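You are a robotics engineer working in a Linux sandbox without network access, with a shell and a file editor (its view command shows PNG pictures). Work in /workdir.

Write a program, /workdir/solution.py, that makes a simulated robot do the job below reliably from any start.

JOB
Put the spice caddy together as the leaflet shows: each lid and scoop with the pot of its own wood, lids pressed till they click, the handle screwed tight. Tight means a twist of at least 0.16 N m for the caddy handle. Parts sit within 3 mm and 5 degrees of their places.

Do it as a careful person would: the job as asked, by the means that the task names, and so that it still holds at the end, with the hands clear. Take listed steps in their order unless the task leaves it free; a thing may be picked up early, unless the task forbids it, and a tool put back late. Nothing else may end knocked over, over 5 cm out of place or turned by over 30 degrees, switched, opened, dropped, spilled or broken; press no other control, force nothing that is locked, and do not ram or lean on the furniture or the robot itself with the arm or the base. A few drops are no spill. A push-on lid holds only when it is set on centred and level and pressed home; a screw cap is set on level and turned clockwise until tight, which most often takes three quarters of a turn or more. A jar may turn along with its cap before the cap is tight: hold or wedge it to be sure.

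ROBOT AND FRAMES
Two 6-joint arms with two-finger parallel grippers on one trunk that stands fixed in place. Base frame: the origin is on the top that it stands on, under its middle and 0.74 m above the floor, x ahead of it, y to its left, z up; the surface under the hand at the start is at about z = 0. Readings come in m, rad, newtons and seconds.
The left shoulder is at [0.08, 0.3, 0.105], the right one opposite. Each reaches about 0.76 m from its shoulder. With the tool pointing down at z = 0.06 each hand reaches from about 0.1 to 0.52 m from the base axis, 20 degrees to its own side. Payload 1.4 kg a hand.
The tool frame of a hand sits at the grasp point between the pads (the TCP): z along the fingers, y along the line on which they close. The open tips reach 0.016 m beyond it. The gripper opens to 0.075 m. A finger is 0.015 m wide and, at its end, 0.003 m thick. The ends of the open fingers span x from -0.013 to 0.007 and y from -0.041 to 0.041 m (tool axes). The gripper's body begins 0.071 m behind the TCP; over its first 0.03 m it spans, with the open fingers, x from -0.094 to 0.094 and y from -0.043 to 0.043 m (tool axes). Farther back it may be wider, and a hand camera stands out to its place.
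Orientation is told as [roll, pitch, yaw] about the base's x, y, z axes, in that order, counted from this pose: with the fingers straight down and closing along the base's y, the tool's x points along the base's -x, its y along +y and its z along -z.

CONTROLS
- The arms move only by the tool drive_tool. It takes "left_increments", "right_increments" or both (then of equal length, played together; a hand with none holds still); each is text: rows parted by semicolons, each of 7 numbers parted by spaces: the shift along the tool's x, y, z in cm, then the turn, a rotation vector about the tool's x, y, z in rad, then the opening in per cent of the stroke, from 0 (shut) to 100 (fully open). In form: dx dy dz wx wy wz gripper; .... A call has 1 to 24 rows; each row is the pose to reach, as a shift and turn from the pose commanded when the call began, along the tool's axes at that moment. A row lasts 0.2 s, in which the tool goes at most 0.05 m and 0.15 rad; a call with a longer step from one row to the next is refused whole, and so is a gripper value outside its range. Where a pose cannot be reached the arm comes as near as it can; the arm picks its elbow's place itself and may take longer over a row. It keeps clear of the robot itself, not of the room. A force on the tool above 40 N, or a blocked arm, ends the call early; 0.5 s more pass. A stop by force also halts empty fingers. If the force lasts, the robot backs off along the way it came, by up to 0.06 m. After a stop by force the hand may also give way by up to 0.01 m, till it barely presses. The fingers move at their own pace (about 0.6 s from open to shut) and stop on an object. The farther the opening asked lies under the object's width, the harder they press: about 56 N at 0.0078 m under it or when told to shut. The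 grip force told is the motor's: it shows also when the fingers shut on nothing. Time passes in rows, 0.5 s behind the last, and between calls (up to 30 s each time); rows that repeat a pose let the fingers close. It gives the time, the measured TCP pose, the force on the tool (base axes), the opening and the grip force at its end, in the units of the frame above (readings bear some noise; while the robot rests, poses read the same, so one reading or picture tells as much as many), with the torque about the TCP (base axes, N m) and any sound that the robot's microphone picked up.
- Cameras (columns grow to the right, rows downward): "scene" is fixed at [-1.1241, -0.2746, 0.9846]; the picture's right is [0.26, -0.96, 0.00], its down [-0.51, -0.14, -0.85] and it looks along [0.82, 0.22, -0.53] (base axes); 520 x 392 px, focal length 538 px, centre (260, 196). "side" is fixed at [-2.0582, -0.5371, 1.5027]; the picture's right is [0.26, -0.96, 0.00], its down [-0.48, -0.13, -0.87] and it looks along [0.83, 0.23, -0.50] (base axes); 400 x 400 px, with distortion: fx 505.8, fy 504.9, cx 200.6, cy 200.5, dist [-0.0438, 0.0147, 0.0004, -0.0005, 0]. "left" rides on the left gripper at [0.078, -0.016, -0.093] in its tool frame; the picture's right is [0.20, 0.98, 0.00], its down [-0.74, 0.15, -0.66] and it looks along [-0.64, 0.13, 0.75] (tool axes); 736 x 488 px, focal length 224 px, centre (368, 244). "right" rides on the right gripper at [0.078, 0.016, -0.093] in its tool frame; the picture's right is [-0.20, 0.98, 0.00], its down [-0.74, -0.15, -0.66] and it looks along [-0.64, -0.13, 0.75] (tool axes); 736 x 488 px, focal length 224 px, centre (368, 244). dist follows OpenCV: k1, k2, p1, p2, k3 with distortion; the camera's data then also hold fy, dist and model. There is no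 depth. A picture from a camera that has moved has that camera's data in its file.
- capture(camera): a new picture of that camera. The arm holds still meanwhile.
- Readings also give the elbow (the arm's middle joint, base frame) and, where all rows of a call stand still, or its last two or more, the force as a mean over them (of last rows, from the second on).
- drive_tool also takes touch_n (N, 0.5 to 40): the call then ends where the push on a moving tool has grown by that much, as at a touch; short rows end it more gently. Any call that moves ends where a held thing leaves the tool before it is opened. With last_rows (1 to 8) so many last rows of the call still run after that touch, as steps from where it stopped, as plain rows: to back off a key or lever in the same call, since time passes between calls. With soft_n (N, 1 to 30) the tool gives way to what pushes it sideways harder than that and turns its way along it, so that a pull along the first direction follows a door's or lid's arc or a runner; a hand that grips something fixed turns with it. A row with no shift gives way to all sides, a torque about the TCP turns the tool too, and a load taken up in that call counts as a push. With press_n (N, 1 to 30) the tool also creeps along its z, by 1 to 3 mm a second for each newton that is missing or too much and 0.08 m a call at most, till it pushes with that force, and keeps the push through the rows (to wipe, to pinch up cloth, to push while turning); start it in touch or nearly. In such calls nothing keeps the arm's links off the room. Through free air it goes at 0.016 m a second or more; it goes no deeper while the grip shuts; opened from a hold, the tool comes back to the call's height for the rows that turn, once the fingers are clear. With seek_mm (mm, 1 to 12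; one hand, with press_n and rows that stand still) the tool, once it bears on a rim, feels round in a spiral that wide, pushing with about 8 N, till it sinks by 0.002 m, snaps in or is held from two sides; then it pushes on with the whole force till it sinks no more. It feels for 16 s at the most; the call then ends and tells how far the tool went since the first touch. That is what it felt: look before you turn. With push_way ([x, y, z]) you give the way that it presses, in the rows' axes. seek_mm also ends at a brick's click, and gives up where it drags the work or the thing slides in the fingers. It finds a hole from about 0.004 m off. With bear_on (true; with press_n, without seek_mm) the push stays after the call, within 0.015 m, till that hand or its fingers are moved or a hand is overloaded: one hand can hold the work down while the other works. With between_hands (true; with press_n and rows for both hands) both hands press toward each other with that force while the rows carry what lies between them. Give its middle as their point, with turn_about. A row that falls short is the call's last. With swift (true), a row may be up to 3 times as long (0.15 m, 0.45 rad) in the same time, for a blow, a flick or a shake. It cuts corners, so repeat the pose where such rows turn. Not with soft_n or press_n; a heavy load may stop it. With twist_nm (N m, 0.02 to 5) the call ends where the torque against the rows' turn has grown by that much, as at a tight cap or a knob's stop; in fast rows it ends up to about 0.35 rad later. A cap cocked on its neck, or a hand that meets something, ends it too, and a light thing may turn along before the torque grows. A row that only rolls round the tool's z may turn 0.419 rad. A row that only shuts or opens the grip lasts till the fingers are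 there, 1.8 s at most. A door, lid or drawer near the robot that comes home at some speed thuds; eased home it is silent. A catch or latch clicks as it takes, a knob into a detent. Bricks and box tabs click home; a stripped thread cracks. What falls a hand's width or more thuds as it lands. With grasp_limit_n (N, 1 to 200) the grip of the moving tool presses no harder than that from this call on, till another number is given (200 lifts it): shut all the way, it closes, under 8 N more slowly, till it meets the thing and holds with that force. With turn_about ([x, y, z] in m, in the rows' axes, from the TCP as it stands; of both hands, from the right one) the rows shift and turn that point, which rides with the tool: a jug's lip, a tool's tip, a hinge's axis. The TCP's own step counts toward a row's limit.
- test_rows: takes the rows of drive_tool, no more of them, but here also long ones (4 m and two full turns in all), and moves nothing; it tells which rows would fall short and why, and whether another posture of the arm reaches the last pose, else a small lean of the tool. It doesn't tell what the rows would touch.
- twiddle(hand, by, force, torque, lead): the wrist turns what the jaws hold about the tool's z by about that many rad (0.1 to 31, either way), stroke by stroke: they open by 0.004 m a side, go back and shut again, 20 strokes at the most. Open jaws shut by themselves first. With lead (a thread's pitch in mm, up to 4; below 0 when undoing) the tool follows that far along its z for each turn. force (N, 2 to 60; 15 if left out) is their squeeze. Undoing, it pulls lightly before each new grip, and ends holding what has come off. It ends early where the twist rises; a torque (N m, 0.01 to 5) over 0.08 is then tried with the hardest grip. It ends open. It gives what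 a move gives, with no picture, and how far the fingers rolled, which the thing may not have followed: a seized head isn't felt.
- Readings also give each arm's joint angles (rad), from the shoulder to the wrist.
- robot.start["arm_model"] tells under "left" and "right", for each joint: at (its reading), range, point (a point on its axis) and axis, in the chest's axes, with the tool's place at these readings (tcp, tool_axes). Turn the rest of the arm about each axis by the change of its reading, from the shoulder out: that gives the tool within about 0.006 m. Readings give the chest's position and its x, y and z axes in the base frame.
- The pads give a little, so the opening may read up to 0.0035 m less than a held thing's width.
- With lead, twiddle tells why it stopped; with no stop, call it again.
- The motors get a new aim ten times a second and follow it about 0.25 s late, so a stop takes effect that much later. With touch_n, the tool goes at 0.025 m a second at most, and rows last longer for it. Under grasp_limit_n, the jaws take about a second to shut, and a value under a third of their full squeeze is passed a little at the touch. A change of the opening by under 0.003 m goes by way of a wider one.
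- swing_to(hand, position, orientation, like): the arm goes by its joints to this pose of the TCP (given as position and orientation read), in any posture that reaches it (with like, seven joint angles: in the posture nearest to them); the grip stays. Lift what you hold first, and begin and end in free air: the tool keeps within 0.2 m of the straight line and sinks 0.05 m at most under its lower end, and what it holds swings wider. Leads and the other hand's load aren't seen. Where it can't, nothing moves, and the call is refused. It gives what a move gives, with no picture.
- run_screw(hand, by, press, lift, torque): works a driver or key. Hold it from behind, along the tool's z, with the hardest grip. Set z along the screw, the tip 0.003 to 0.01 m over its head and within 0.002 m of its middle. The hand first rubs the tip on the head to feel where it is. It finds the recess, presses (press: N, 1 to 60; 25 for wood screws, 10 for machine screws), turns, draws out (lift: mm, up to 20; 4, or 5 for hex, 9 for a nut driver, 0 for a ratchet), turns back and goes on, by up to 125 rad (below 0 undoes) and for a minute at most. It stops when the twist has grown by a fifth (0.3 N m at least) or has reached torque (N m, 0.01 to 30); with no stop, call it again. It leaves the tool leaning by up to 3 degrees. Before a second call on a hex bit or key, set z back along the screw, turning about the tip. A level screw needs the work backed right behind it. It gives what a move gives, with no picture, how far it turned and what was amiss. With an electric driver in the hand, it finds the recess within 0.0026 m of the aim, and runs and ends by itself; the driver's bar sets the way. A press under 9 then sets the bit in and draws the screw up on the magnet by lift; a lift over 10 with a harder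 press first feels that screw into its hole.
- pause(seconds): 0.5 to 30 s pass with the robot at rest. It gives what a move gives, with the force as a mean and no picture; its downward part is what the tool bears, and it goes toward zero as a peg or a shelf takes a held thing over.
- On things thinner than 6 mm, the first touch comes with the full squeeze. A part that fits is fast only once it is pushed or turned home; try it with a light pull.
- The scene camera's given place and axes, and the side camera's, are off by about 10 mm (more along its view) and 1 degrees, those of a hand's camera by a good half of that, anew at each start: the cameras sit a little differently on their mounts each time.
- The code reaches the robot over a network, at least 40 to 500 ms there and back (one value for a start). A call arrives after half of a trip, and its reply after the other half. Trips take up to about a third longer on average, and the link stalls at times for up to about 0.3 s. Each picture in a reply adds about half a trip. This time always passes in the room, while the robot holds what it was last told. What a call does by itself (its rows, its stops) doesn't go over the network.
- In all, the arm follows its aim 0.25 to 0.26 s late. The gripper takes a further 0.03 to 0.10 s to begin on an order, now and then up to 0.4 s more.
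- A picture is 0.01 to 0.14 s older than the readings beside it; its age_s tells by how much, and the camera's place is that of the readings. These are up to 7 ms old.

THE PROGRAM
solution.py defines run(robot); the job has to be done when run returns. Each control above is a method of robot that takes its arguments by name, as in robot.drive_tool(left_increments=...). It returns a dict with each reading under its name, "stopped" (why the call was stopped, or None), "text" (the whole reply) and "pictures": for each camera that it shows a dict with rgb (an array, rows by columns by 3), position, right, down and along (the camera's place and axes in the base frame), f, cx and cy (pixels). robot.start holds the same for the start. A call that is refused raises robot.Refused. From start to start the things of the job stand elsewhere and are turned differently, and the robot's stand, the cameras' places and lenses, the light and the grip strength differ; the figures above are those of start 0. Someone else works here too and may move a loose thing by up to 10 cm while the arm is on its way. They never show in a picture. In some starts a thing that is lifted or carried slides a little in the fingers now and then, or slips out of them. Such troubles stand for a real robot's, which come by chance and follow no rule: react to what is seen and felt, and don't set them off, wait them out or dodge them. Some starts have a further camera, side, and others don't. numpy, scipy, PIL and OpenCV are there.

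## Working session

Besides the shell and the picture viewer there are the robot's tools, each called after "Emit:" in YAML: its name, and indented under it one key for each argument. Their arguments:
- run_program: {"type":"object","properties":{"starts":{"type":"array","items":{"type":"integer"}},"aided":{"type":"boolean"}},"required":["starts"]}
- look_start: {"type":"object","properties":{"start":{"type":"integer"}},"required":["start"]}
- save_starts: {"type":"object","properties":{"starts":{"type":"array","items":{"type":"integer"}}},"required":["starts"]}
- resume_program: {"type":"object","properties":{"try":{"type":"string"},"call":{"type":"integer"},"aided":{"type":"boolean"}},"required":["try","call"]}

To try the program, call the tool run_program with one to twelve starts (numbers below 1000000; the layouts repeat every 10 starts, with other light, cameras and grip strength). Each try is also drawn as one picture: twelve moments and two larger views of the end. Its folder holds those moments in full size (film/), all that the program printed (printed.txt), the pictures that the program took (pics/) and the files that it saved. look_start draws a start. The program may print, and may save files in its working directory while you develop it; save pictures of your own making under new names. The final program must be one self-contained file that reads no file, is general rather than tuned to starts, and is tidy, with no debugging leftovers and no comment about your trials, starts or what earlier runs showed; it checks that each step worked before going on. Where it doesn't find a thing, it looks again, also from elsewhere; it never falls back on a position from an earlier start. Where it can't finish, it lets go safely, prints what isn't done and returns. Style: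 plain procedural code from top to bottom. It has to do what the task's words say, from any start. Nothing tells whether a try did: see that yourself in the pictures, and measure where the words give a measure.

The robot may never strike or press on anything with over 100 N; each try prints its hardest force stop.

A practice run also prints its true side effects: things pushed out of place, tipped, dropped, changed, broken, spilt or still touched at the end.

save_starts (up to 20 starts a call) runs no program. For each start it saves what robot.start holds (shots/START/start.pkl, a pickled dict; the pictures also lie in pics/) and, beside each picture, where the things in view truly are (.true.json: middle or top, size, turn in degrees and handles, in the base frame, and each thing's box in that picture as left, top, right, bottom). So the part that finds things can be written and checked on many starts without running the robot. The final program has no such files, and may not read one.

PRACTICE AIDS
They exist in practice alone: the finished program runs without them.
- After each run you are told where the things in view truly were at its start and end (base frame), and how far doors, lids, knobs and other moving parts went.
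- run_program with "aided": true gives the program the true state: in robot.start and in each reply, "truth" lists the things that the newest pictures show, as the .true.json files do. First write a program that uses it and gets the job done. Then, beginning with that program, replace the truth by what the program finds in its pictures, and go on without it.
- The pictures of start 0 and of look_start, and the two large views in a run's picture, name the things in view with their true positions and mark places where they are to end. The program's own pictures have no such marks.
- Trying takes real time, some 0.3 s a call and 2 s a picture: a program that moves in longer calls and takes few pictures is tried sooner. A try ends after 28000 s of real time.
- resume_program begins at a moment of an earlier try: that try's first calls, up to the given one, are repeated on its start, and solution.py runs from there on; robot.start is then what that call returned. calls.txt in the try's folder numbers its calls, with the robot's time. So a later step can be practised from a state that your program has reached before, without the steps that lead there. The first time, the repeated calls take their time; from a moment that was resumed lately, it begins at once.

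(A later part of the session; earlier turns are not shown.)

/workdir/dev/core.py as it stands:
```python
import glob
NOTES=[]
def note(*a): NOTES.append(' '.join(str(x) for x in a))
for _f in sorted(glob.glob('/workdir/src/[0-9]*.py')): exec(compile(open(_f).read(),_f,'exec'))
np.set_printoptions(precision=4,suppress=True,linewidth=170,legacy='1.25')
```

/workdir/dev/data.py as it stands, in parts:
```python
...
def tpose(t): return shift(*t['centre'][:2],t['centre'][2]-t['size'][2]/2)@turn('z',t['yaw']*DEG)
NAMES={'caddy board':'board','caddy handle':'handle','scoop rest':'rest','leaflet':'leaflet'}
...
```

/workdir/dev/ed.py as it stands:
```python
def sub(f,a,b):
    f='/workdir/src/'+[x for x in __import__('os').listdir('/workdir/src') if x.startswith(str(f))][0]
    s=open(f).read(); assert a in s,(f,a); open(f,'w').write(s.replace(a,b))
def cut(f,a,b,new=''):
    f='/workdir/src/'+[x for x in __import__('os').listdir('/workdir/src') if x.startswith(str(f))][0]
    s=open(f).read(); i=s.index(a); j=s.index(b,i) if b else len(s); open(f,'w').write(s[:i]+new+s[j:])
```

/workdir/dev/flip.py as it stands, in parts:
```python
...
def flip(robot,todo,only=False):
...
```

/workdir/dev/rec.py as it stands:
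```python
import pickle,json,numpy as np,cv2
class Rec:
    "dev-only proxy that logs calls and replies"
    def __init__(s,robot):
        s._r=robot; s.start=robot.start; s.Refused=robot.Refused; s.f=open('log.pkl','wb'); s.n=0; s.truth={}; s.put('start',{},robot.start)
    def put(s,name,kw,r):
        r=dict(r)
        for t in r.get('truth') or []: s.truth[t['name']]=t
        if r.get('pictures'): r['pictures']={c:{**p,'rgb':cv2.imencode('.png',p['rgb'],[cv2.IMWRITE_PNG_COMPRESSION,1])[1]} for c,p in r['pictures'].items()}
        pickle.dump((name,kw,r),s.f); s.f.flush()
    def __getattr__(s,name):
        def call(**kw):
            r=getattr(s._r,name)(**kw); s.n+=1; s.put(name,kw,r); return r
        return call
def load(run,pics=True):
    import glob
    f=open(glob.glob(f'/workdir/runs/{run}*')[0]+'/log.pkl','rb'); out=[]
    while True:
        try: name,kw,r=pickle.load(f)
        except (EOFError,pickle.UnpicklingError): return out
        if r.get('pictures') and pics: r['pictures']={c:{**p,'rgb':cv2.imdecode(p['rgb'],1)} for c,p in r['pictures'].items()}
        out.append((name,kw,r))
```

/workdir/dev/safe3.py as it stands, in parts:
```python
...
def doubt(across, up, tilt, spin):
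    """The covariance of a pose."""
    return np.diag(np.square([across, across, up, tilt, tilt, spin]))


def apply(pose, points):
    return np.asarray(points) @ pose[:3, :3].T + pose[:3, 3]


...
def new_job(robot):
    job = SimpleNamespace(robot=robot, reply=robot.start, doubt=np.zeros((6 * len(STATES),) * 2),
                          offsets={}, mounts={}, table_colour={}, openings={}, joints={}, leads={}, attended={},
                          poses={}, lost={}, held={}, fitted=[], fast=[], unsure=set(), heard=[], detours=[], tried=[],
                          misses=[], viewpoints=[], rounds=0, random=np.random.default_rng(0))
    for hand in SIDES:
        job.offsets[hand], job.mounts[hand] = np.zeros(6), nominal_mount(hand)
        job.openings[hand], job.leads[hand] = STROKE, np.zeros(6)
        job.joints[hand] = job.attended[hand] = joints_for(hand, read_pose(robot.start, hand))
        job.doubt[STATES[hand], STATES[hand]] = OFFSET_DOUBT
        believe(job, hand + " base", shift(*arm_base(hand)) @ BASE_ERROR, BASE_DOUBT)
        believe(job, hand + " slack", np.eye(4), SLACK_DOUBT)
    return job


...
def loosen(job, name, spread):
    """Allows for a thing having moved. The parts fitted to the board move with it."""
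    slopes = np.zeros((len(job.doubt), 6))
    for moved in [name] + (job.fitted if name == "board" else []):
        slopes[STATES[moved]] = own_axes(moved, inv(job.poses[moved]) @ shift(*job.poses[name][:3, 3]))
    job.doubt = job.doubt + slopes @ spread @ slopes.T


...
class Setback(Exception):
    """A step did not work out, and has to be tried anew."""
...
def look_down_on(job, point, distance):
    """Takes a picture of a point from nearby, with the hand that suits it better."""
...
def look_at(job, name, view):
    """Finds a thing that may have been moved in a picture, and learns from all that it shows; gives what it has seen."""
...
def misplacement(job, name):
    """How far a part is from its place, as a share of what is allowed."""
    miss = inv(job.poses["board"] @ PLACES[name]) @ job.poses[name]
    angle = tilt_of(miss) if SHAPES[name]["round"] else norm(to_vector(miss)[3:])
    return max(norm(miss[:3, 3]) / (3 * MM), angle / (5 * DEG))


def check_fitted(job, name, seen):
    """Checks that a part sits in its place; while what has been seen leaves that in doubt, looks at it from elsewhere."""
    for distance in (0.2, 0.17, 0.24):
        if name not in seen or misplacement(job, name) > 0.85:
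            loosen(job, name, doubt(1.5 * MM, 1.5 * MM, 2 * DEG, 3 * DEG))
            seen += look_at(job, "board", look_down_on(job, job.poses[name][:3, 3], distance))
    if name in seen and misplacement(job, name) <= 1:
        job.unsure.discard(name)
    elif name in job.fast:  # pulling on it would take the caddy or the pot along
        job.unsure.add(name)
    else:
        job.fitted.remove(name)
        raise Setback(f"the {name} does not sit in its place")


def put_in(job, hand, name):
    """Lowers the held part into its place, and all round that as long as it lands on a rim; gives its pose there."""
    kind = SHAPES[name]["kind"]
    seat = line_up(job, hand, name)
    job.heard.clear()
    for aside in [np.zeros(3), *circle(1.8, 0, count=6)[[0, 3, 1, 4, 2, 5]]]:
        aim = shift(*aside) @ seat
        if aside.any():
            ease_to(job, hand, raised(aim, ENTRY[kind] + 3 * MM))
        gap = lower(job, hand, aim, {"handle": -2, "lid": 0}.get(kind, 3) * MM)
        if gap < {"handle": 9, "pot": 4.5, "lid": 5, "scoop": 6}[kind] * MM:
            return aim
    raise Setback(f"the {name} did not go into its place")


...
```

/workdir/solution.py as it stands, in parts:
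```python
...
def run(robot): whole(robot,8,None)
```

```bash
cd /workdir/runs && show(){ awk -v a=$2 -v b=$3 '$1>=a && $1<=b' $1/notes.txt | cut -c1-190; echo ======; }; show 032_start133 226 246 | grep -v "   see" ; show 032_start136 370 392| grep -v "   see"; grep -h placed 032_start13*/notes.txt | grep scoop | tail -70 | cut -c1-80 | awk 'NR%1==0' | paste - - 
```

```text
226 drive l 12  miss [ 0.5 -0.1  1.6] F [-3.5, -0.5, -1.3] 0.0707  
228 drive l 7  miss [1.6 0.6 1.4] F [-2.4, -0.7, -0.9] 0.0707  
229 drive l 11  miss [-1.2 -1.2 -1.6] F [2.1, 0.6, -0.1] 0.0707  
231 drive l 8  miss [0.3 0.  1. ] F [1.5, 1.2, 0.9] 0.0707  
232 drive l 6  miss [-0.7  0.2 -1.5] F [-1.6, -1.0, -0.1] 0.0707  
232 at grasp [ 0.9  0.4  1.4 -0.1 -0.1  0. ]
233 drive l 1  miss [1.3 0.6 0.1] F [0.1, -0.3, 0.3] 0.0498  
233 gripped cherry pot 0.0498 0.051 55.8
234 drive l 5  miss [-0.7 -0.3 -1.1] F [-0.6, 0.6, -2.3] 0.0498  
234 lift [-0.49, 0.06, -1.83]
235 drive l 5  miss [ 0.3 -0.3 -0.4] F [-0.4, 0.3, -2.5] 0.0498  
236    held tight 0.95 124 [ 0.9  0.2  0.1  0.1 -0.6  0. ]
236    held wide 0.95 124 [ 1.1  0.1  0.1  0.  -0.7  0.1]
236 travel left 4 [11. 47. 47. 79. 95. 21.]
237 drive l 15  miss [-0.6 -1.2 -0.7] F [3.6, -0.9, 1.1] 0.0498  
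238    held tight 0.0 0 [ 0. -0. -0. -0.  0.  0.]
238    held wide 0.0 0 [ 0. -0. -0. -0.  0.  0.]
238 SETBACK the cherry pot is not to be seen in the fingers
238 STEP cherry pot
239 drive l 2  miss [-0.4  0.1 -0.7] F [4.8, -1.3, 0.7] 0.0498  
240 drive l 5  miss [-0.7  0.   4.3] F [-3.5, 1.1, -1.9] 0.0498  
240 lift [-6.0, 1.44, -2.47]
240 STEP cherry pot
240 travel left 3 [10. 46. 48. 81. 99. 50.]
241 drive l 10  miss [ 1.6  0.8 -6. ] F [4.3, -1.4, 1.0] 0.0498  
242    held tight 0.96 98 [-0.2 -0.   0.1 -0.   0.2  0. ]
243 drive l 9  miss [-0.6  0.9  1.2] F [4.7, -1.6, 1.2] 0.0498  
244 drive l 7  miss [0.2 0.4 1.1] F [3.6, -0.9, 2.2] 0.0498  
244 line up [ 0.4  0.4 21.1 -0.1  0.   0.1]
245    held tight 0.94 89 [-0.  -0.   0.  -0.  -0.1 -0. ]
246 drive l 6  miss [-0.2 -0.2 -0.5] F [3.0, -0.7, 0.3] 0.0498  
======
371 drive r 9  miss [ 0.6  0.1 -0.4] F [0.2, 0.3, 1.5] 0.0505  
372 drive r 8  miss [-0.1  0.7  1.4] F [0.3, -1.4, 1.8] 0.0505  
374 drive r 7  miss [ 0.5 -1.3 -0.1] F [0.6, -0.3, 1.0] 0.0505  
375 drive r 7  miss [-1.4  0.4 -1.8] F [0.1, -0.7, 0.1] 0.0505  
376 drive r 4  miss [-0.3  1.   0.6] F [1.1, 0.8, 0.0] 0.0505  
376 at grasp [-0.6 -1.  -0.3  0.4 -0.   0.2]
377 drive r 1  miss [-0.3 -0.  -0.1] F [1.2, 1.9, 0.0] 0.0278  
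377 gripped ash scoop 0.0278 0.03 56.8
378 drive r 5  miss [-0.4 -0.3 -1.9] F [-1.4, 0.3, -2.0] 0.0278  
378 lift [-0.68, -0.17, -1.75]
379 drive r 5  miss [-1.4 -1.1  1. ] F [-1.0, -2.3, -2.7] 0.0078  
380    held tight 0.08 5 [ 0.1 -0.  -0.1  0.   0.1  0. ]
380    held wide 0.41 11 [-4.4  0.2  5.7  0.4  0.2 -0. ]
380 SETBACK the ash scoop is not to be seen in the fingers
380 STEP ash scoop
381 drive r 2  miss [0.7 0.9 0. ] F [0.1, 0.0, -0.3] 0.0001 stopped in row 1 (right hand): the held thing left the tool; the commanded pose is now the measured one 
382 drive r 5  miss [ 0.4 -0.2 -1.2] F [-0.8, -0.7, -1.9] 0.0001  
382 lift [-0.59, 0.11, -1.87]
383 drive r 9  miss [ 0.9 -0.6  0. ] F [-1.1, -1.5, -2.0] 0.0001  
383 STEP ash scoop
383 travel right 2 [79.  6. 93. 75. 90.  6.]
384 drive r 17  miss [0.1 1.  1.8] F [0.7, 0.5, -0.5] 0.0751  
385 found ash scoop 0.84 0.23 0
385 plan ash scoop right 27 direct 7.4 7.4 0.1 5.0 0
385 travel right 2 [  72.   -0.  115.   63.   80. -102.]
386 drive r 17  miss [-1.1  0.3 -0.1] F [-0.4, 2.4, 0.5] 0.05  
388 drive r 9  miss [ 0.1 -1.1 -0.8] F [0.1, 0.6, 0.2] 0.05  
389 drive r 8  miss [0.7 1.  1.2] F [-0.6, -0.3, 1.1] 0.05  
391 drive r 7  miss [ 0.6 -0.4  0.6] F [0.8, 1.2, 1.9] 0.05  
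392 drive r 6  miss [-0.8 -1.  -1.9] F [0.8, -0.9, 1.3] 0.05  
======
457 placed cherry scoop [ 0.9  0.5 -1.2 -0.3  0.4  0.6]	457 placed cherry scoop [ 0.9  0.5 -1.2 -0.3  0.4  0.6]
457 placed cherry scoop [ 0.9  0.5 -1.2 -0.3  0.4  0.6]	457 placed cherry scoop [ 0.9  0.5 -1.2 -0.3  0.4  0.6]
488 placed walnut scoop [-1.2 -1.1 -0.1 -0.5  0.2 -2.6]	488 placed walnut scoop [-1.2 -1.1 -0.1 -0.5  0.2 -2.6]
488 placed walnut scoop [-1.2 -1.1 -0.1 -0.5  0.2 -2.6]	488 placed walnut scoop [-1.2 -1.1 -0.1 -0.5  0.2 -2.6]
494 placed ash scoop [-0.1 -0.  -0.4 -0.7 -0.4  0.2]	494 placed ash scoop [-0.1 -0.  -0.4 -0.7 -0.4  0.2]
494 placed ash scoop [-0.1 -0.  -0.4 -0.7 -0.4  0.2]	494 placed ash scoop [-0.1 -0.  -0.4 -0.7 -0.4  0.2]
494 placed cherry scoop [ 1.   0.4 -1.2 -1.2  0.   1.2]	494 placed cherry scoop [ 1.   0.4 -1.2 -1.2  0.   1.2]
494 placed cherry scoop [ 1.   0.4 -1.2 -1.2  0.   1.2]	494 placed cherry scoop [ 1.   0.4 -1.2 -1.2  0.   1.2]
494 placed walnut scoop [-1.3 -1.3 -0.2 -0.6  0.4 -2.4]	494 placed walnut scoop [-1.3 -1.3 -0.2 -0.6  0.4 -2.4]
494 placed walnut scoop [-1.3 -1.3 -0.2 -0.6  0.4 -2.4]	494 placed walnut scoop [-1.3 -1.3 -0.2 -0.6  0.4 -2.4]
361 placed ash scoop [-1.4 -3.2  0.2  1.3 -0.6 -5.9]	363 placed ash scoop [-1.2 -3.4 -0.1  1.7 -1.  -5.8]
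365 placed ash scoop [-0.9 -3.3 -1.5 -1.4 -1.3 -6.7]	367 placed ash scoop [-1.5 -3.9 -0.6 -1.4 -0.6 -6.4]
392 placed ash scoop [-0.4  0.8 -0.5 -0.  -0.3  0.2]	392 placed ash scoop [-0.4  0.8 -0.5 -0.  -0.3  0.2]
392 placed ash scoop [-0.4  0.8 -0.5 -0.  -0.3  0.2]	392 placed ash scoop [-0.4  0.8 -0.5 -0.  -0.3  0.2]
458 placed cherry scoop [-0.4  0.2 -1.1  0.  -1.5 -0.6]	458 placed cherry scoop [-0.4  0.2 -1.1  0.  -1.5 -0.6]
458 placed cherry scoop [-0.4  0.2 -1.1  0.  -1.5 -0.6]	458 placed cherry scoop [-0.4  0.2 -1.1  0.  -1.5 -0.6]
489 placed walnut scoop [-1.1  0.9 -1.2  1.5  0.7  0.4]	489 placed walnut scoop [-1.1  0.9 -1.2  1.5  0.7  0.4]
489 placed walnut scoop [-1.1  0.9 -1.2  1.5  0.7  0.4]	489 placed walnut scoop [-1.1  0.9 -1.2  1.5  0.7  0.4]
493 placed ash scoop [ 0.2  0.6 -0.  -0.8 -0.5 -0.4]	493 placed ash scoop [ 0.2  0.6 -0.  -0.8 -0.5 -0.4]
493 placed ash scoop [ 0.2  0.6 -0.  -0.8 -0.5 -0.4]	493 placed ash scoop [ 0.2  0.6 -0.  -0.8 -0.5 -0.4]
493 placed cherry scoop [-1.   0.4 -0.3  0.2 -0.5 -0.3]	493 placed cherry scoop [-1.   0.4 -0.3  0.2 -0.5 -0.3]
493 placed cherry scoop [-1.   0.4 -0.3  0.2 -0.5 -0.3]	493 placed cherry scoop [-1.   0.4 -0.3  0.2 -0.5 -0.3]
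495 placed walnut scoop [-0.   1.2 -1.2  1.1  1.3  0.7]	495 placed walnut scoop [-0.   1.2 -1.2  1.1  1.3  0.7]
495 placed walnut scoop [-0.   1.2 -1.2  1.1  1.3  0.7]	400 placed ash scoop [-0.6 -1.1 -1.2  0.5  0.  -0.1]
400 placed ash scoop [-0.6 -1.1 -1.2  0.5  0.  -0.1]	400 placed ash scoop [-0.6 -1.1 -1.2  0.5  0.  -0.1]
400 placed ash scoop [-0.6 -1.1 -1.2  0.5  0.  -0.1]	444 placed cherry scoop [ 0.5 -1.3 -1.2 -0.1 -0.9  0.4]
444 placed cherry scoop [ 0.5 -1.3 -1.2 -0.1 -0.9  0.4]	444 placed cherry scoop [ 0.5 -1.3 -1.2 -0.1 -0.9  0.4]
444 placed cherry scoop [ 0.5 -1.3 -1.2 -0.1 -0.9  0.4]	468 placed walnut scoop [-0.  -0.4 -0.8 -0.2 -1.1 -0.5]
468 placed walnut scoop [-0.  -0.4 -0.8 -0.2 -1.1 -0.5]	468 placed walnut scoop [-0.  -0.4 -0.8 -0.2 -1.1 -0.5]
468 placed walnut scoop [-0.  -0.4 -0.8 -0.2 -1.1 -0.5]	471 placed ash scoop [ 0.6 -1.  -0.2 -0.   0.1  0.1]
471 placed ash scoop [ 0.6 -1.  -0.2 -0.   0.1  0.1]	471 placed ash scoop [ 0.6 -1.  -0.2 -0.   0.1  0.1]
471 placed ash scoop [ 0.6 -1.  -0.2 -0.   0.1  0.1]	474 placed cherry scoop [ 0.7 -1.5 -1.5  0.9 -1.3  0.4]
474 placed cherry scoop [ 0.7 -1.5 -1.5  0.9 -1.3  0.4]	474 placed cherry scoop [ 0.7 -1.5 -1.5  0.9 -1.3  0.4]
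474 placed walnut scoop [ 0.  -0.6 -0.6 -0.  -1.   0.1]	474 placed walnut scoop [ 0.  -0.6 -0.6 -0.  -1.   0.1]
474 placed walnut scoop [ 0.  -0.6 -0.6 -0.  -1.   0.1]	474 placed walnut scoop [ 0.  -0.6 -0.6 -0.  -1.   0.1]
```

```bash
cd /workdir/dev && export OMP_NUM_THREADS=1 OPENBLAS_NUM_THREADS=1 && cat > pl.py <<'E'
"python pl.py run.. : estimated vs true placement of scoops at each 'placed' note"
from data import *
import sys,os,re
rows=[]
for d in sorted(sum([glob.glob(f'/workdir/runs/{r}*') for r in sys.argv[1:]],[])):
    est={}
    for l in open(d+'/notes.txt'):
        m=re.match(r'(\d+) placed (.*) \[(.*)\]',l)
        if m: est[int(m[1]),m[2]]=np.array(m[3].split(),float)
    T={}; k=0
    for n,kw,r in load(os.path.basename(d),False):
        for t in r.get('truth') or []:
            if t['name'] in NAMES: T[NAMES[t['name']]]=t
        for (c,name),e in est.items():
            if c==k and name in T and 'scoop' in name:
                B=tpose(T['board']); t=T[name]; p=apply(inv(B@PLACES[name]),np.array(t['centre']))[:2]*1000; a=(t['yaw']-T['board']['yaw']+180)%360-180
                rows.append(np.r_[e[[0,1,2,5]],p,a]); 
                if norm(p)>2.3 or abs(a)>3 or norm(e[:2])>2.3: print(os.path.basename(d),c,name,rows[-1].round(1))
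        k+=1
R=np.array(rows); print(len(R),'est mean',R[:,:4].mean(0),'sd',R[:,:4].std(0),'true mean',R[:,4:].mean(0),'sd',R[:,4:].std(0),'err sd',(R[:,[0,1,3]]-R[:,4:]).std(0))
E
python pl.py 032 028 026; head -c 600 ../runs/032_start130/calls.txt; cat data.py | head -30
```

```text
032_start138 361 ash scoop [-1.4 -3.2  0.2 -5.9 -0.5 -4.4 -6. ]
032_start138 363 ash scoop [-1.2 -3.4 -0.1 -5.8 -0.5 -4.4 -6. ]
032_start138 365 ash scoop [-0.9 -3.3 -1.5 -6.7 -0.5 -4.4 -6. ]
032_start138 367 ash scoop [-1.5 -3.9 -0.6 -6.4 -0.5 -4.4 -6. ]
90 est mean [-0.0922 -0.2544 -0.55   -0.2689] sd [0.5849 1.0156 0.5003 1.7062] true mean [ 0.2424 -0.0289 -0.2111] sd [0.8391 1.2123 1.4869] err sd [0.6779 0.6277 0.8908]
1 1.1 s drive_tool
2 2.5 s drive_tool
3 3.5 s drive_tool
4 4.6 s drive_tool
5 7.8 s drive_tool
6 7.9 s capture
7 10.8 s drive_tool
8 10.8 s capture
9 13.7 s drive_tool
10 13.8 s capture
11 16.2 s drive_tool
12 16.3 s capture
13 19.6 s drive_tool
14 19.6 s capture
15 23.1 s drive_tool
16 23.1 s capture
17 24.7 s drive_tool
18 24.7 s capture
19 27.4 s drive_tool
20 27.4 s capture
21 29.9 s drive_tool
22 30.0 s capture
23 33.3 s drive_tool
24 33.3 s capture
25 65.5 s drive_tool
26 70.5 s drive_tool
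27 70.6 s capture
28 81.7 s drive_tool
29 82.7 s drive_tool
30 82.7 s capture
31 85.1 s drive_tool
from core import *
from rec import load
from view import sheet
def shots(run):
    "hand pictures with the last readings and the truth known so far"
    out=[]; last=None; truth={}
    for k,(name,kw,r) in enumerate(load(run)):
        for t in r.get('truth') or []: truth[t['name']]=t
        if 'left_position' in r: last=r
        if name=='capture' or name=='start':
            for h,p in r['pictures'].items():
                if h in SIDES: out.append(dict(hand=h,pic=p,state=last,truth=dict(truth),call=k,seen=r.get('truth')))
    return out
def tpose(t): return shift(*t['centre'][:2],t['centre'][2]-t['size'][2]/2)@turn('z',t['yaw']*DEG)
NAMES={'caddy board':'board','caddy handle':'handle','scoop rest':'rest','leaflet':'leaflet'}
for w in ('ash','cherry','walnut'): NAMES.update({w+' spice pot':w+' pot',w+' pot lid':w+' lid',w+' spice scoop':w+' scoop'})
```

```bash
cd /workdir/runs && cat 02[2-9]*/printed.txt 03*/printed.txt | sed -E 's/(ash|cherry|walnut) //; s/row [0-9]+/row/; s/(left|right)/H/g' | cut -c1-110 | sort | uniq -c | sort -rn | head -50
```

```text
     39 The caddy is put together.
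     36 Trying again: the scoop is not to be found.
     23 Trying again: the lid did not go into its place.
     21 Trying again: no hand can take the scoop to its place.
     13 Trying again: the handle is not to be found.
     12 Trying again: the scoop is not where it was.
     12 Trying again: the scoop does not sit in its place.
     12 Trying again: the pot did not go into its place.
     12 The pot is H as it is, though the pictures do not show it well.
     11 Trying again: there is no clear way for the H arm.
      8 Trying again: the lid is not where it was.
      8 Trying again: the H arm was stopped: stopped in row (H hand): the held thing H the tool; the commanded pose is
      5 Trying again: the lid cannot be put down as it is held.
      4 Trying again: the handle is not where it was.
      3 Trying again: the pot is not where it was.
      3 Trying again: the H arm did not get where it was sent.
      2 Trying again: the scoop is not to be seen in the fingers.
      2 Trying again: the fingers did not close on the scoop as they should.
      2 Trying again: the fingers did not close on the handle as they should.
      2 Trying again: the board is not where it was.
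      2 Not done: handle, pot, cherry pot, walnut pot, ash lid, cherry lid, walnut lid, ash scoop, cherry scoop, walnu
      2 Giving up: too much has gone wrong with the scoop.
      2 Giving up: too much has gone wrong with the handle.
      1 open [0.328, 0.172, 0.024] -80.0 0 [0.3303 0.147  0.0393] 0.0307 [-0.9, -1.1, -0.6]
      1 open [0.328, 0.172, 0.024] -80.0 0 [0.3298 0.1466 0.0395] 0.0358 [-1.9, -3.7, -1.2]
      1 lowest 0.020251846757289357 -0.00013915660612419007
      1 lowered [0.323, 0.17, 0.025] -87.0 7 [0.3256 0.1458 0.0383] 0.0277 [2.7, 3.2, 2.9]
      1 lifted [0.328, 0.172, 0.024] -80.0 0 [0.3297 0.1469 0.0636] 0.0358 [-2.0, -5.0, -1.3]
      1 above [0.322, 0.169, 0.039] -89.0 7 [0.3224 0.1452 0.0534] 0.0277 [-2.7, -4.6, -1.6]
      1 [ 0.     0.     0.     7.226 -0.     0.   ]
      1 Trying again: the pot is not to be seen in the fingers.
      1 Trying again: the H arm was stopped: stopped in row (H hand): the force on the tool passed its limit at 44 N (
      1 Trying again: the H arm cannot reach that far.
      1 Trying again: something is in the way on the table.
      1 The lid is H as it is, though the pictures do not show it well.
      1 Not done: scoop.
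      1 Not done: scoop, cherry scoop, walnut scoop.
      1 Not done: lid, ash scoop, cherry scoop, walnut scoop.
      1 Giving up: too much has gone wrong with the lid.
```

```bash
cd /workdir/dev && export OMP_NUM_THREADS=1 OPENBLAS_NUM_THREADS=1 && python - <<'E'
from ed import *
cut(95,'def check_fitted','def put_in','''def check_fitted(job, name, seen):
    """Checks that a part sits in its place; while what has been seen leaves that in doubt, looks at it from elsewhere.

    A loose part that is only just within bounds is put in anew, once.
    """
    for distance in (0.2, 0.17, 0.24):
        if name not in seen or misplacement(job, name) > 0.75:
            loosen(job, name, doubt(1.5 * MM, 1.5 * MM, 2 * DEG, 3 * DEG))
            seen += look_at(job, "board", look_down_on(job, job.poses[name][:3, 3], distance))
    if name in seen and misplacement(job, name) <= (1 if name in job.fast + job.refitted else 0.85):
        job.unsure.discard(name)
    elif name in job.fast:  # pulling on it would take the caddy or the pot along
        job.unsure.add(name)
    else:
        job.fitted.remove(name)
        job.refitted.append(name)
        raise Setback(f"the {name} does not sit in its place")


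''')
sub(50,'fitted=[], fast=[], unsure','fitted=[], fast=[], refitted=[], unsure')
E
cat > ../solution.py <<'E'
import sys; sys.path.insert(0,'/workdir/dev')
from flip import *
def run(robot):
    flip(robot,[('handle',[88]),('cherry pot',[90]),('walnut lid',[127]),('ash lid',[180,150])],False)
E
grep -h "placed" ../runs/032*/notes.txt | grep -v scoop | sort -u | python -c "
import sys,re,numpy as np,collections
D=collections.defaultdict(list)
for l in sys.stdin:
    m=re.match(r'(\d+) placed (.*) \[(.*)\]',l); v=np.array(m[3].split(),float); D[m[2].split()[-1]].append(max(np.linalg.norm(v[:3])/3,np.hypot(v[3],v[4])/5))
for k,v in D.items(): print(k,len(v),np.percentile(v,[50,90,99,100]).round(2))
"
```

```text
handle 21 [0.24 0.4  0.93 1.06]
pot 30 [0.26 0.4  0.44 0.44]
lid 60 [0.26 0.42 0.58 0.65]
```

Emit:
run_program:
  starts: [141,144,146]
  aided: true

```text
start 141: the program ran to its end; ended at 990 s after 548 calls; force stops 0; side effects: none; picture: runs/033_start141/film.png
truly, at the start (base frame, m): caddy board middle [0.357, 0.199, 0.017], turned -91.0 degrees; ash spice pot middle [0.333, 0.426, 0.025], turned 156.0 degrees; ash spice scoop middle [0.17, -0.025, 0.007], turned -119.0 degrees; cherry spice pot middle [0.16, 0.487, 0.025], turned -161.0 degrees; cherry spice scoop middle [0.285, -0.256, 0.007], turned 140.0 degrees; walnut spice pot middle [0.215, 0.631, 0.025], turned 115.0 degrees; walnut spice scoop middle [0.223, 0.132, 0.007], turned 122.0 degrees; ash pot lid middle [0.564, -0.063, 0.016], turned -101.0 degrees; cherry pot lid middle [0.384, 0.013, 0.016], turned 116.0 degrees; walnut pot lid middle [0.488, -0.27, 0.016], turned -142.0 degrees; caddy handle middle [0.385, 0.544, 0.056], turned -165.0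 degrees; leaflet middle [0.571, 0.304, 0.133], turned -92.0 degrees; oiled scoop middle [0.341, -0.543, 0.024], turned 0.0 degrees; scoop rest middle [0.266, -0.08, 0.007], turned -90.0 degrees; oiled spoon middle [0.158, -0.531, 0.02], turned 0.0 degrees; oiled scoop middle [0.341, -0.634, 0.024], turned 0.0 degrees
truly, at the end (base frame, m): caddy board middle [0.357, 0.199, 0.017], turned -91.0 degrees; ash spice pot middle [0.405, 0.278, 0.036], turned 110.0 degrees; ash spice scoop middle [0.301, 0.28, 0.024], turned -91.0 degrees; cherry spice pot middle [0.403, 0.199, 0.036], turned 18.0 degrees; cherry spice scoop middle [0.3, 0.201, 0.024], turned -91.0 degrees; walnut spice pot middle [0.402, 0.118, 0.036], turned 24.0 degrees; walnut spice scoop middle [0.299, 0.121, 0.024], turned -90.0 degrees; ash pot lid middle [0.405, 0.278, 0.071], turned -86.0 degrees; cherry pot lid middle [0.403, 0.199, 0.071], turned -169.0 degrees; walnut pot lid middle [0.402, 0.118, 0.071], turned -97.0 degrees; caddy handle middle [0.349, 0.199, 0.076], turned 142.0 degrees; oiled spoon middle [0.158, -0.531, 0.02], turned 0.0 degrees; oiled scoop middle [0.341, -0.543, 0.024], turned 0.0 degrees; oiled spoon middle [0.158, -0.6, 0.02], turned 0.0 degrees; oiled spoon rest middle [0.162, -0.635, 0.007], turned -90.0 degrees; scoop rest middle [0.266, -0.08, 0.007], turned -90.0 degrees

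start 144: the program ran to its end; ended at 1014 s after 606 calls; force stops 0; side effects: none; picture: runs/033_start144/film.png
truly, at the start (base frame, m): caddy board middle [0.378, 0.251, 0.017], turned -88.0 degrees; ash spice pot middle [0.379, 0.466, 0.025], turned 27.0 degrees; ash spice scoop middle [0.455, -0.253, 0.007], turned 118.0 degrees; cherry spice pot middle [0.529, 0.523, 0.025], turned -146.0 degrees; cherry spice scoop middle [0.213, 0.116, 0.007], turned 179.0 degrees; walnut spice pot middle [0.216, 0.24, 0.025], turned -170.0 degrees; walnut spice scoop middle [0.359, -0.176, 0.007], turned -99.0 degrees; ash pot lid middle [0.44, -0.147, 0.016], turned 146.0 degrees; cherry pot lid middle [0.424, 0.003, 0.016], turned -40.0 degrees; walnut pot lid middle [0.075, -0.082, 0.016], turned -30.0 degrees; caddy handle middle [0.254, 0.432, 0.056], turned 166.0 degrees; oiled scoop middle [0.341, -0.543, 0.024], turned 0.0 degrees; scoop rest middle [0.266, -0.08, 0.007], turned -90.0 degrees; oiled spoon middle [0.158, -0.531, 0.02], turned 0.0 degrees; oiled scoop middle [0.341, -0.634, 0.024], turned 0.0 degrees; oiled scoop rest middle [0.336, -0.635, 0.007], turned -90.0 degrees
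truly, at the end (base frame, m): caddy board middle [0.378, 0.252, 0.017], turned -88.0 degrees; ash spice pot middle [0.423, 0.333, 0.036], turned -47.0 degrees; ash spice scoop middle [0.319, 0.33, 0.024], turned -88.0 degrees; cherry spice pot middle [0.425, 0.253, 0.036], turned -130.0 degrees; cherry spice scoop middle [0.32, 0.251, 0.024], turned -88.0 degrees; walnut spice pot middle [0.427, 0.173, 0.036], turned -139.0 degrees; walnut spice scoop middle [0.323, 0.171, 0.024], turned -88.0 degrees; ash pot lid middle [0.423, 0.333, 0.071], turned -169.0 degrees; cherry pot lid middle [0.425, 0.253, 0.071], turned 50.0 degrees; walnut pot lid middle [0.427, 0.173, 0.071], turned 13.0 degrees; caddy handle middle [0.371, 0.252, 0.076], turned 109.0 degrees; oiled spoon middle [0.158, -0.531, 0.02], turned 0.0 degrees; oiled scoop middle [0.341, -0.543, 0.024], turned 0.0 degrees; oiled spoon middle [0.158, -0.6, 0.02], turned 0.0 degrees; oiled spoon rest middle [0.162, -0.635, 0.007], turned -90.0 degrees; scoop rest middle [0.266, -0.08, 0.007], turned -90.0 degrees
Trying again: the walnut lid is not where it was.

start 146: the program ran to its end; ended at 862 s after 415 calls; force stops 0; side effects: none; picture: runs/033_start146/film.png
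truly, at the start (base frame, m): caddy board middle [0.266, 0.211, 0.017], turned -21.0 degrees; ash spice pot middle [0.307, 0.491, 0.025], turned 151.0 degrees; ash spice scoop middle [0.12, -0.046, 0.007], turned -8.0 degrees; cherry spice pot middle [0.398, 0.544, 0.025], turned -101.0 degrees; cherry spice scoop middle [0.142, -0.127, 0.007], turned -164.0 degrees; walnut spice pot middle [0.277, 0.393, 0.025], turned -106.0 degrees; walnut spice scoop middle [0.195, 0.023, 0.007], turned 48.0 degrees; ash pot lid middle [0.335, -0.315, 0.016], turned -18.0 degrees; cherry pot lid middle [0.358, -0.152, 0.016], turned -47.0 degrees; walnut pot lid middle [0.475, -0.152, 0.016], turned 1.0 degrees; caddy handle middle [0.164, 0.492, 0.056], turned -53.0 degrees; leaflet middle [0.531, 0.139, 0.133], turned -89.0 degrees; scoop rest middle [0.226, -0.11, 0.007], turned -85.0 degrees; oiled scoop middle [0.291, -0.593, 0.024], turned 0.0 degrees; oiled spoon middle [0.108, -0.581, 0.02], turned 0.0 degrees; oiled scoop middle [0.291, -0.684, 0.024], turned 0.0 degrees
truly, at the end (base frame, m): caddy board middle [0.267, 0.212, 0.017], turned -22.0 degrees; ash spice pot middle [0.211, 0.285, 0.036], turned 145.0 degrees; ash spice scoop middle [0.12, -0.046, 0.007], turned -8.0 degrees; cherry spice pot middle [0.272, 0.483, 0.026], turned 45.0 degrees; cherry spice scoop middle [0.142, -0.127, 0.007], turned -164.0 degrees; walnut spice pot middle [0.277, 0.393, 0.025], turned -106.0 degrees; walnut spice scoop middle [0.195, 0.023, 0.007], turned 48.0 degrees; ash pot lid middle [0.335, -0.315, 0.016], turned -18.0 degrees; cherry pot lid middle [0.358, -0.152, 0.016], turned -47.0 degrees; walnut pot lid middle [0.475, -0.152, 0.016], turned 1.0 degrees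; caddy handle middle [0.265, 0.206, 0.076], turned -178.0 degrees; oiled spoon middle [0.108, -0.581, 0.02], turned 0.0 degrees; scoop rest middle [0.226, -0.11, 0.007], turned -85.0 degrees; oiled scoop middle [0.291, -0.593, 0.024], turned 0.0 degrees; oiled spoon middle [0.108, -0.65, 0.02], turned 0.0 degrees; oiled scoop middle [0.291, -0.684, 0.024], turned 0.0 degrees
```

```bash
cd /workdir/runs && for r in 033_start14*; do echo == $r; grep -E "TOPPL|SETBACK|GIVE|plan .* [1-9][0-9]*$|found .* [1-9][0-9]*$|weeded|blob" $r/notes.txt | cut -c1-170 | head -70; done; grep -h "placed handle" 032*/notes.txt | sort -u | awk '{print}' | head -30
```

```text
== 033_start141
24 blob [36.7 -5. ] 0.32 None 0.0
24 blob [ 24.8 -14.7] 0.35 None 0.0
24 blob [ 24.8 -11.9] 0.36 None 0.0
24 blob [25.  -8.2] 0.37 None 0.0
24 blob [24.5  1.6] 0.38 None 0.0
24 blob [ 29.4 -17.2] 0.38 None 0.0
24 blob [24.4  0.9] 0.38 None 0.0
24 TOPPLE handle 4.3788 left 10
45 TOPPLED handle [([0.066, 0.596, 0.015], -86.0, 88)]
45 TOPPLE cherry pot 4.5983 left 12
65 TOPPLED cherry pot [([0.261, 0.516, 0.026], 134.0, 90)]
65 TOPPLE walnut lid inf left 0
65 TOPPLE ash lid inf left 0
67 found handle 0.92 0.23 88
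67 found cherry pot 0.9 0.26 90
67 plan handle left 0 (array([38., 64.]), 0) 6.6 6.6 0.2 3.6 88
263 plan cherry pot left 21 (array([26.6, 39.4]), 20) 6.8 6.8 0.0 3.5 90
283 blob [30.  22.8] 0.22 None 0.0
== 033_start144
24 blob [21.2 24.2] 0.27 walnut pot 0.78
24 blob [ 6.9 -9.8] 0.29 walnut lid 0.72
24 blob [36.6 -6.5] 0.31 None 0.0
24 blob [35.1 -5.3] 0.32 None 0.0
24 blob [ 24.6 -15.4] 0.34 None 0.0
24 blob [ 24.6 -12.3] 0.35 None 0.0
24 blob [24.7 -9.1] 0.36 None 0.0
24 blob [24.3 -8.8] 0.38 None 0.0
24 blob [24.8  0.9] 0.38 None 0.0
24 blob [ 7.  -6.8] 0.38 walnut lid 0.47
24 blob [24.7  0.3] 0.39 None 0.0
24 blob [24.6  0.9] 0.39 None 0.0
24 blob [25.1 -0.4] 0.4 None 0.0
24 blob [24.7  0.4] 0.41 None 0.0
24 blob [54.8 -1.7] 0.41 None 0.0
24 blob [50.8 51.8] 0.42 None 0.0
24 blob [42.  50.6] 0.47 None 0.0
24 blob [44.1 80.7] 0.66 None 0.0
24 blob [ 15.1 -36.7] 0.67 None 0.0
24 blob [ 70.6 -27.8] 0.69 None 0.0
24 blob [ 70.6 -30.5] 0.69 None 0.0
24 blob [ 71.2 -13. ] 0.7 None 0.0
24 blob [ 39.7 -36.4] 0.74 None 0.0
24 blob [12.2 77. ] 1.03 None 0.0
24 blob [26.8 76.6] 1.04 None 0.0
24 TOPPLE handle 4.5335 left 9
44 TOPPLED handle [([0.257, 0.441, 0.015], -132.0, 88)]
44 TOPPLE cherry pot 4.8934 left 0
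63 TOPPLED cherry pot [([0.371, 0.638, 0.026], 135.0, 90)]
63 TOPPLE walnut lid inf left 0
63 TOPPLE ash lid inf left 0
65 found handle 0.92 0.24 88
65 blob [29.5 30.1] 0.24 None 0.0
65 blob [32.4 27. ] 0.26 None 0.0
65 blob [31.1 20.7] 0.28 None 0.0
65 blob [33.  20.8] 0.29 None 0.0
65 blob [37.7 24.5] 0.29 None 0.0
65 blob [32.6 18.8] 0.3 None 0.0
65 blob [43.3 30.3] 0.31 None 0.0
65 blob [43.2 23.1] 0.33 None 0.0
65 blob [43.1 15.1] 0.36 None 0.0
65 blob [35.3 62.4] 0.37 cherry pot 0.47
65 blob [22.5 79.9] 0.49 None 0.0
65 blob [29.4 30.1] 0.24 None 0.0
65 blob [32.4 27. ] 0.26 None 0.0
65 blob [31.1 20.7] 0.28 None 0.0
65 blob [32.9 20.7] 0.29 None 0.0
65 blob [37.7 24.5] 0.29 None 0.0
65 blob [32.6 18.7] 0.3 None 0.0
65 blob [43.3 30.3] 0.31 None 0.0
65 blob [43.2 23.1] 0.33 None 0.0
65 blob [43.1 15.1] 0.36 None 0.0
65 blob [35.2 62.4] 0.37 cherry pot 0.48
65 blob [22.5 80. ] 0.49 None 0.0
65 plan handle left 0 (array([26., 52.]), 0) 6.5 6.5 0.2 3.6 88
257 found cherry pot 0.89 0.33 90
257 plan cherry pot left 5 (array([27.8, 46.2]), 90) inf 10.4 0.2 3.6 90
277 found cherry pot 0.92 0.23 90
277 plan cherry pot left 0 (array([29.4, 59.4]), 20) 7.1 7.1 0.2 3.4 90
297 found cherry pot 0.91 0.29 180
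297 plan cherry pot left 0 (array([36.3, 66.3]), 110) 19.5 19.5 0.2 16.2 180
318 found cherry pot 0.92 0.28 90
318 plan cherry pot left 6 (array([24.2, 53.8]), 90) inf 28.9 0.3 3.6 90
339 found cherry pot 0.92 0.24 90
339 plan cherry pot left 0 (array([33.4, 63.4]), 20) 7.2 7.2 0.2 3.4 90
466 SETBACK the walnut lid is not where it was
== 033_start146
24 blob [ 21.1 -21. ] 0.28 None 0.0
24 blob [ 20.1 -17.1] 0.29 walnut scoop 0.23
24 blob [ 24.8 -20.6] 0.3 None 0.0
24 blob [ 20.9 -19.2] 0.32 None 0.0
24 blob [ 25.2 -19.8] 0.34 None 0.0
24 blob [18.3  4.1] 0.34 walnut scoop 0.73
24 TOPPLE handle 4.716 left 0
44 TOPPLED handle [([0.071, 0.676, 0.015], -179.0, 88)]
44 TOPPLE cherry pot 4.8869 left 12
65 TOPPLED cherry pot [([0.312, 0.637, 0.025], -45.0, 90)]
65 TOPPLE walnut lid inf left 0
65 TOPPLE ash lid inf left 0
67 found handle 0.92 0.25 88
67 plan handle left 20 (array([22., 56.]), 0) 9.0 9.0 0.0 3.7 88
274 found cherry pot 0.87 0.34 90
274 plan cherry pot left 5 (array([23.8, 46.2]), 90) inf 10.2 0.0 3.5 90
294 found cherry pot 0.92 0.24 90
294 plan cherry pot left 0 (array([33.4, 63.4]), 20) 7.1 7.1 0.2 3.5 90
314 found cherry pot 0.92 0.25 180
314 plan cherry pot left 0 (array([20.3, 54.3]), 110) 19.6 19.6 0.3 16.3 180
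334 found cherry pot 0.91 0.28 90
334 plan cherry pot left 4 (array([19.8, 42.2]), 90) inf 28.0 0.0 3.5 90
354 found cherry pot 0.92 0.25 90
354 plan cherry pot left 0 (array([21.4, 47.4]), 20) 7.1 7.1 0.2 3.5 90
374 found cherry pot 0.87 0.3 180
374 plan cherry pot left 0 (array([32.3, 58.3]), 110) 19.3 19.3 0.2 16.2 180
394 blob [31.1 58.2] 0.23 cherry pot 0.78
394 blob [26.8 30.1] 0.35 None 0.0
394 blob [36.3 20.5] 0.45 None 0.0
394 blob [51.9 30.7] 0.46 None 0.0
394 found cherry pot 0.8 0.23 90
394 plan cherry pot left 5 (array([27.8, 46.2]), 90) inf 46.2 0.0 3.6 90
414 GIVE UP too much has gone wrong with the cherry pot
171 placed handle [-0.1  0.6 -0.6 -0.2  0.1  0.2]
172 placed handle [-0.1  0.5 -0.8 -0.4  0.1  0.1]
174 placed handle [ 0.6 -0.1 -1.1  0.1  0.5  0. ]
177 placed handle [ 0.2 -0.9 -0.7  0.5  0.1  1.8]
177 placed handle [-0.7 -0.4 -0.7  0.1 -0.5 -0.1]
178 placed handle [-3.  -1.  -0.2 -0.1 -0.4  0.1]
179 placed handle [ 0.3 -0.1  0.1 -0.   0.3  0.4]
180 placed handle [-0.7 -0.4 -0.5  0.  -0.3  4.8]
181 placed handle [-0.1 -0.1 -0.7 -0.5  0.1  0.7]
181 placed handle [-0.4 -0.7 -0.9  0.5 -0.4 -0.4]
197 placed handle [ 0.5 -0.  -0.5  0.1  0.2  0.4]
438 placed handle [-0.3 -0.3  0.   0.2  0.4  5.1]
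444 placed handle [-0.3 -0.4  0.   0.1 -0.3  1.8]
451 placed handle [-0.1  0.2  0.4  0.1  0.   0.1]
457 placed handle [-0.1  0.1  0.6 -0.2  0.   0.3]
466 placed handle [ 0.3  0.   0.3 -0.2  0.1  0.6]
471 placed handle [ 0.2 -0.1  0.3 -0.  -0.1 -0.5]
491 placed handle [-0.3  0.3  0.1 -0.1 -0.4  0.6]
492 placed handle [-0.5  0.3  0.4 -0.6  0.1  0.4]
492 placed handle [0.2 0.  0.5 0.1 0.  0.1]
531 placed handle [ 0.2 -0.1  0.6  0.   0.   0.3]
```

```bash
cd /workdir/dev && export OMP_NUM_THREADS=1 OPENBLAS_NUM_THREADS=1 && cat replay.py mont.py; awk '$1>=290 && $1<=316' ../runs/033_start146/notes.txt | grep -v "see [^c]" | cut -c1-150; python mont.py 033_start146 292 315 3
```

```text
"offline: job state of a run at a call, and its picture"
from data import *
import pickle,gzip,os,sys
def folder(run): return sorted(glob.glob(f'/workdir/runs/{run}*'))[0]
def load_ck(run,n):
    p=folder(run)+f'/ck{n}.pkl'; job=pickle.load(gzip.open(p+'.gz') if os.path.exists(p+'.gz') else open(p,'rb')); job.shapes=dict(SHAPES); return job
def edgeplot(v,form,pose,oth,size=380):
    e=visible_edges(v,form,pose,oth); off,st=find_steps(v,e,2); u=e['pixels']; c=(u.min(0)+u.max(0))/2; s=size/((u.max(0)-u.min(0)).max()+30)
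    M=np.array([[-s,0,size/2+s*c[0]],[0,-s,size/2+s*c[1]]]); im=cv2.warpAffine((255*(v['rgb']/255)**.7).astype(np.uint8),M,(size,size),flags=cv2.INTER_CUBIC)
    tol=.6+.25*MM*v['f']/apply(pose,e['at'])[:,2]
    for q,o,g,t in zip(u@M[:,:2].T+M[:,2],off,st,tol): cv2.circle(im,(int(q[0]*16),int(q[1]*16)),20,(0,0,255) if g<3 else (0,255,0) if abs(o)<t else (255,0,0) if o>0 else (255,0,255),-1,cv2.LINE_AA,4)
    return im
def view_at(run,n):
    "job and view just after the capture that is call n"
    job=load_ck(run,n); n0=int(open(folder(run)+'/n0.txt').read()); L=load(run,False); p=L[n-n0][2]['pictures']; h=list(p)[0]
    return job,make_view(job,h,{**p[h],'rgb':cv2.imdecode(p[h]['rgb'],1)})
def pic_view(job,run,tag,opening=STROKE):
    "a view from the pictures of a run without a log"
    import json; f=folder(run)+'/pics/'+tag; h=tag.split('_')[1]; p=json.load(open(f+'.json')); p=p.get('camera',p) if isinstance(p.get('camera'),dict) else p
    job.reply={**job.reply,h+'_opening':opening}
    return make_view(job,h,{**p,'rgb':cv2.imread(f+'.png')[...,::-1]})
"python mont.py run a b [cols] : montage of the program's pictures a..b (by order)"
import glob,cv2,numpy as np,sys
fs=[f for f in sorted(glob.glob(glob.glob(f'/workdir/runs/{sys.argv[1]}*')[0]+'/pics/*.png'))]
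a,b=int(sys.argv[2]),int(sys.argv[3]); c=int(sys.argv[4]) if len(sys.argv)>4 else 3
ims=[]
for f in fs[a:b]:
    im=cv2.resize(cv2.imread(f),(1440//c,int(1440//c*488/736)),interpolation=cv2.INTER_AREA); cv2.putText(im,f.split('/')[-1][:-4],(5,20),0,.6,(0,0,255),2); ims.append(im)
while len(ims)%c: ims.append(ims[0]*0)
cv2.imwrite('/workdir/pics/m.png',np.vstack([np.hstack(ims[i:i+c]) for i in range(0,len(ims),c)])); print(len(fs))
290 drive l 1  miss [-0.1  0.2  0.1] F [0.5, 1.8, 0.9] 0.0574  
291 drive l 5  miss [-0.2  0.3 -0.4] F [0.7, 0.1, -2.5] 0.0574  
291 lift [0.75, 0.06, -1.12]
292 drive l 5  miss [-0.6 -0.7 -0.8] F [-0.2, -0.3, -1.4] 0.0574  
292 STEP cherry pot
292 travel left 2 [-48.   5.  96.  79.  91.  53.]
293 drive l 8  miss [0.4 0.4 2.4] F [-2.1, -1.5, -1.4] 0.0748  
294 found cherry pot 0.92 0.24 90
294 plan cherry pot left 0 (array([33.4, 63.4]), 20) 7.1 7.1 0.2 3.5 90
294 travel left 2 [-79.  20. 110.  76.  57.  49.]
295 drive l 11  miss [-0.1  0.1 -1.2] F [0.4, -0.3, 1.2] 0.071  
296    see cherry pot 0.99 79 2.7 [ 0.3  0.3  1.3 -0.3 -3.7 -0.1]
297 drive l 11  miss [ 0.4 -0.1  0.2] F [-1.2, 1.8, -0.9] 0.071  
298 drive l 9  miss [0.6 0.6 2.1] F [0.1, 1.5, -0.2] 0.071  
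299    see cherry pot 0.86 67 0.9 [-0.4  0.3 -1.2  0.1  0.3  0. ]
300 drive l 7  miss [-0.5 -0.8  0.5] F [-0.7, 0.3, 0.3] 0.071  
301 drive l 6  miss [-0.7  0.  -1.4] F [-0.1, 0.0, 0.9] 0.071  
301 at grasp [-1.2  0.5  0.8 -0.4 -0.2 -0.3]
302 drive l 1  miss [ 0.1  0.1 -0.3] F [-1.1, -1.2, 1.1] 0.0492  
302 gripped cherry pot 0.0492 0.051 56.8
303 drive l 5  miss [ 2.  -0.7 -2.1] F [-0.4, 0.3, -1.5] 0.0492  
303 lift [0.65, 0.13, -1.91]
304 drive l 5  miss [-0.9  0.2 -0.3] F [0.6, 0.1, -0.5] 0.0492  
305    held tight 0.91 55 [-0.2 -0.   0.1  0.   0.3  0. ]
305    held wide 0.9 58 [-1.  -0.1  0.1  0.5  1.2  0. ]
305 travel left 3 [-50.  21.  95.  33.  88.  -3.]
306 drive l 21  miss [-1.6  1.4  5.3] F [-1.2, 0.7, 1.2] 0.0492  
307    held tight 0.84 51 [-0.  -0.  -0.   0.   0.2  0. ]
308 drive l 11  miss [1.5 2.7 4.5] F [0.5, 0.1, 3.7] 0.0492  
308 lowered [ 3.   1.1  1.5  0.3 -0.7  0.1]
309 drive l 2  miss [0.1 0.3 0.5] F [0.5, 0.3, 1.1] 0.0492  
310 drive l 1  miss [ 0.   0.  -0.1] F [-0.5, -0.3, 0.8] 0.0573  
311 drive l 5  miss [-1.2 -0.3 -6.4] F [0.0, -0.5, -1.7] 0.0573  
311 lift [0.32, -0.17, -2.1]
312 drive l 5  miss [ 0.2 -0.1 -0.6] F [0.7, 0.1, -1.3] 0.0573  
312 STEP cherry pot
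312 travel left 2 [-49.  27.  66.  77.  91.   3.]
313 drive l 6  miss [-0.  -0.9  3.8] F [-2.6, -2.1, -2.0] 0.0752  
314 found cherry pot 0.92 0.25 180
314 plan cherry pot left 0 (array([20.3, 54.3]), 110) 19.6 19.6 0.3 16.3 180
314 travel left 2 [-71.  42.  72.  74.  51.  78.]
315 drive l 19  miss [0.9 0.7 1.6] F [0.4, -1.2, 0.9] 0.071  
316    see cherry pot 1.0 63 1.1 [ 3.4  0.1 -0.2  0.3  0.2  0. ]Traceback (most recent call last):
  File "/workdir/dev/mont.py", line 9, in <module>
    cv2.imwrite('/workdir/pics/m.png',np.vstack([np.hstack(ims[i:i+c]) for i in range(0,len(ims),c)])); print(len(fs))
                                      ~~~~~~~~~^^^^^^^^^^^^^^^^^^^^^^^^^^^^^^^^^^^^^^^^^^^^^^^^^^^^^^
    return _nx.concatenate(arrs, 0, dtype=dtype, casting=casting)
           ~~~~~~~~~~~~~~~^^^^^^^^^^^^^^^^^^^^^^^^^^^^^^^^^^^^^^^
ValueError: need at least one array to concatenate
```

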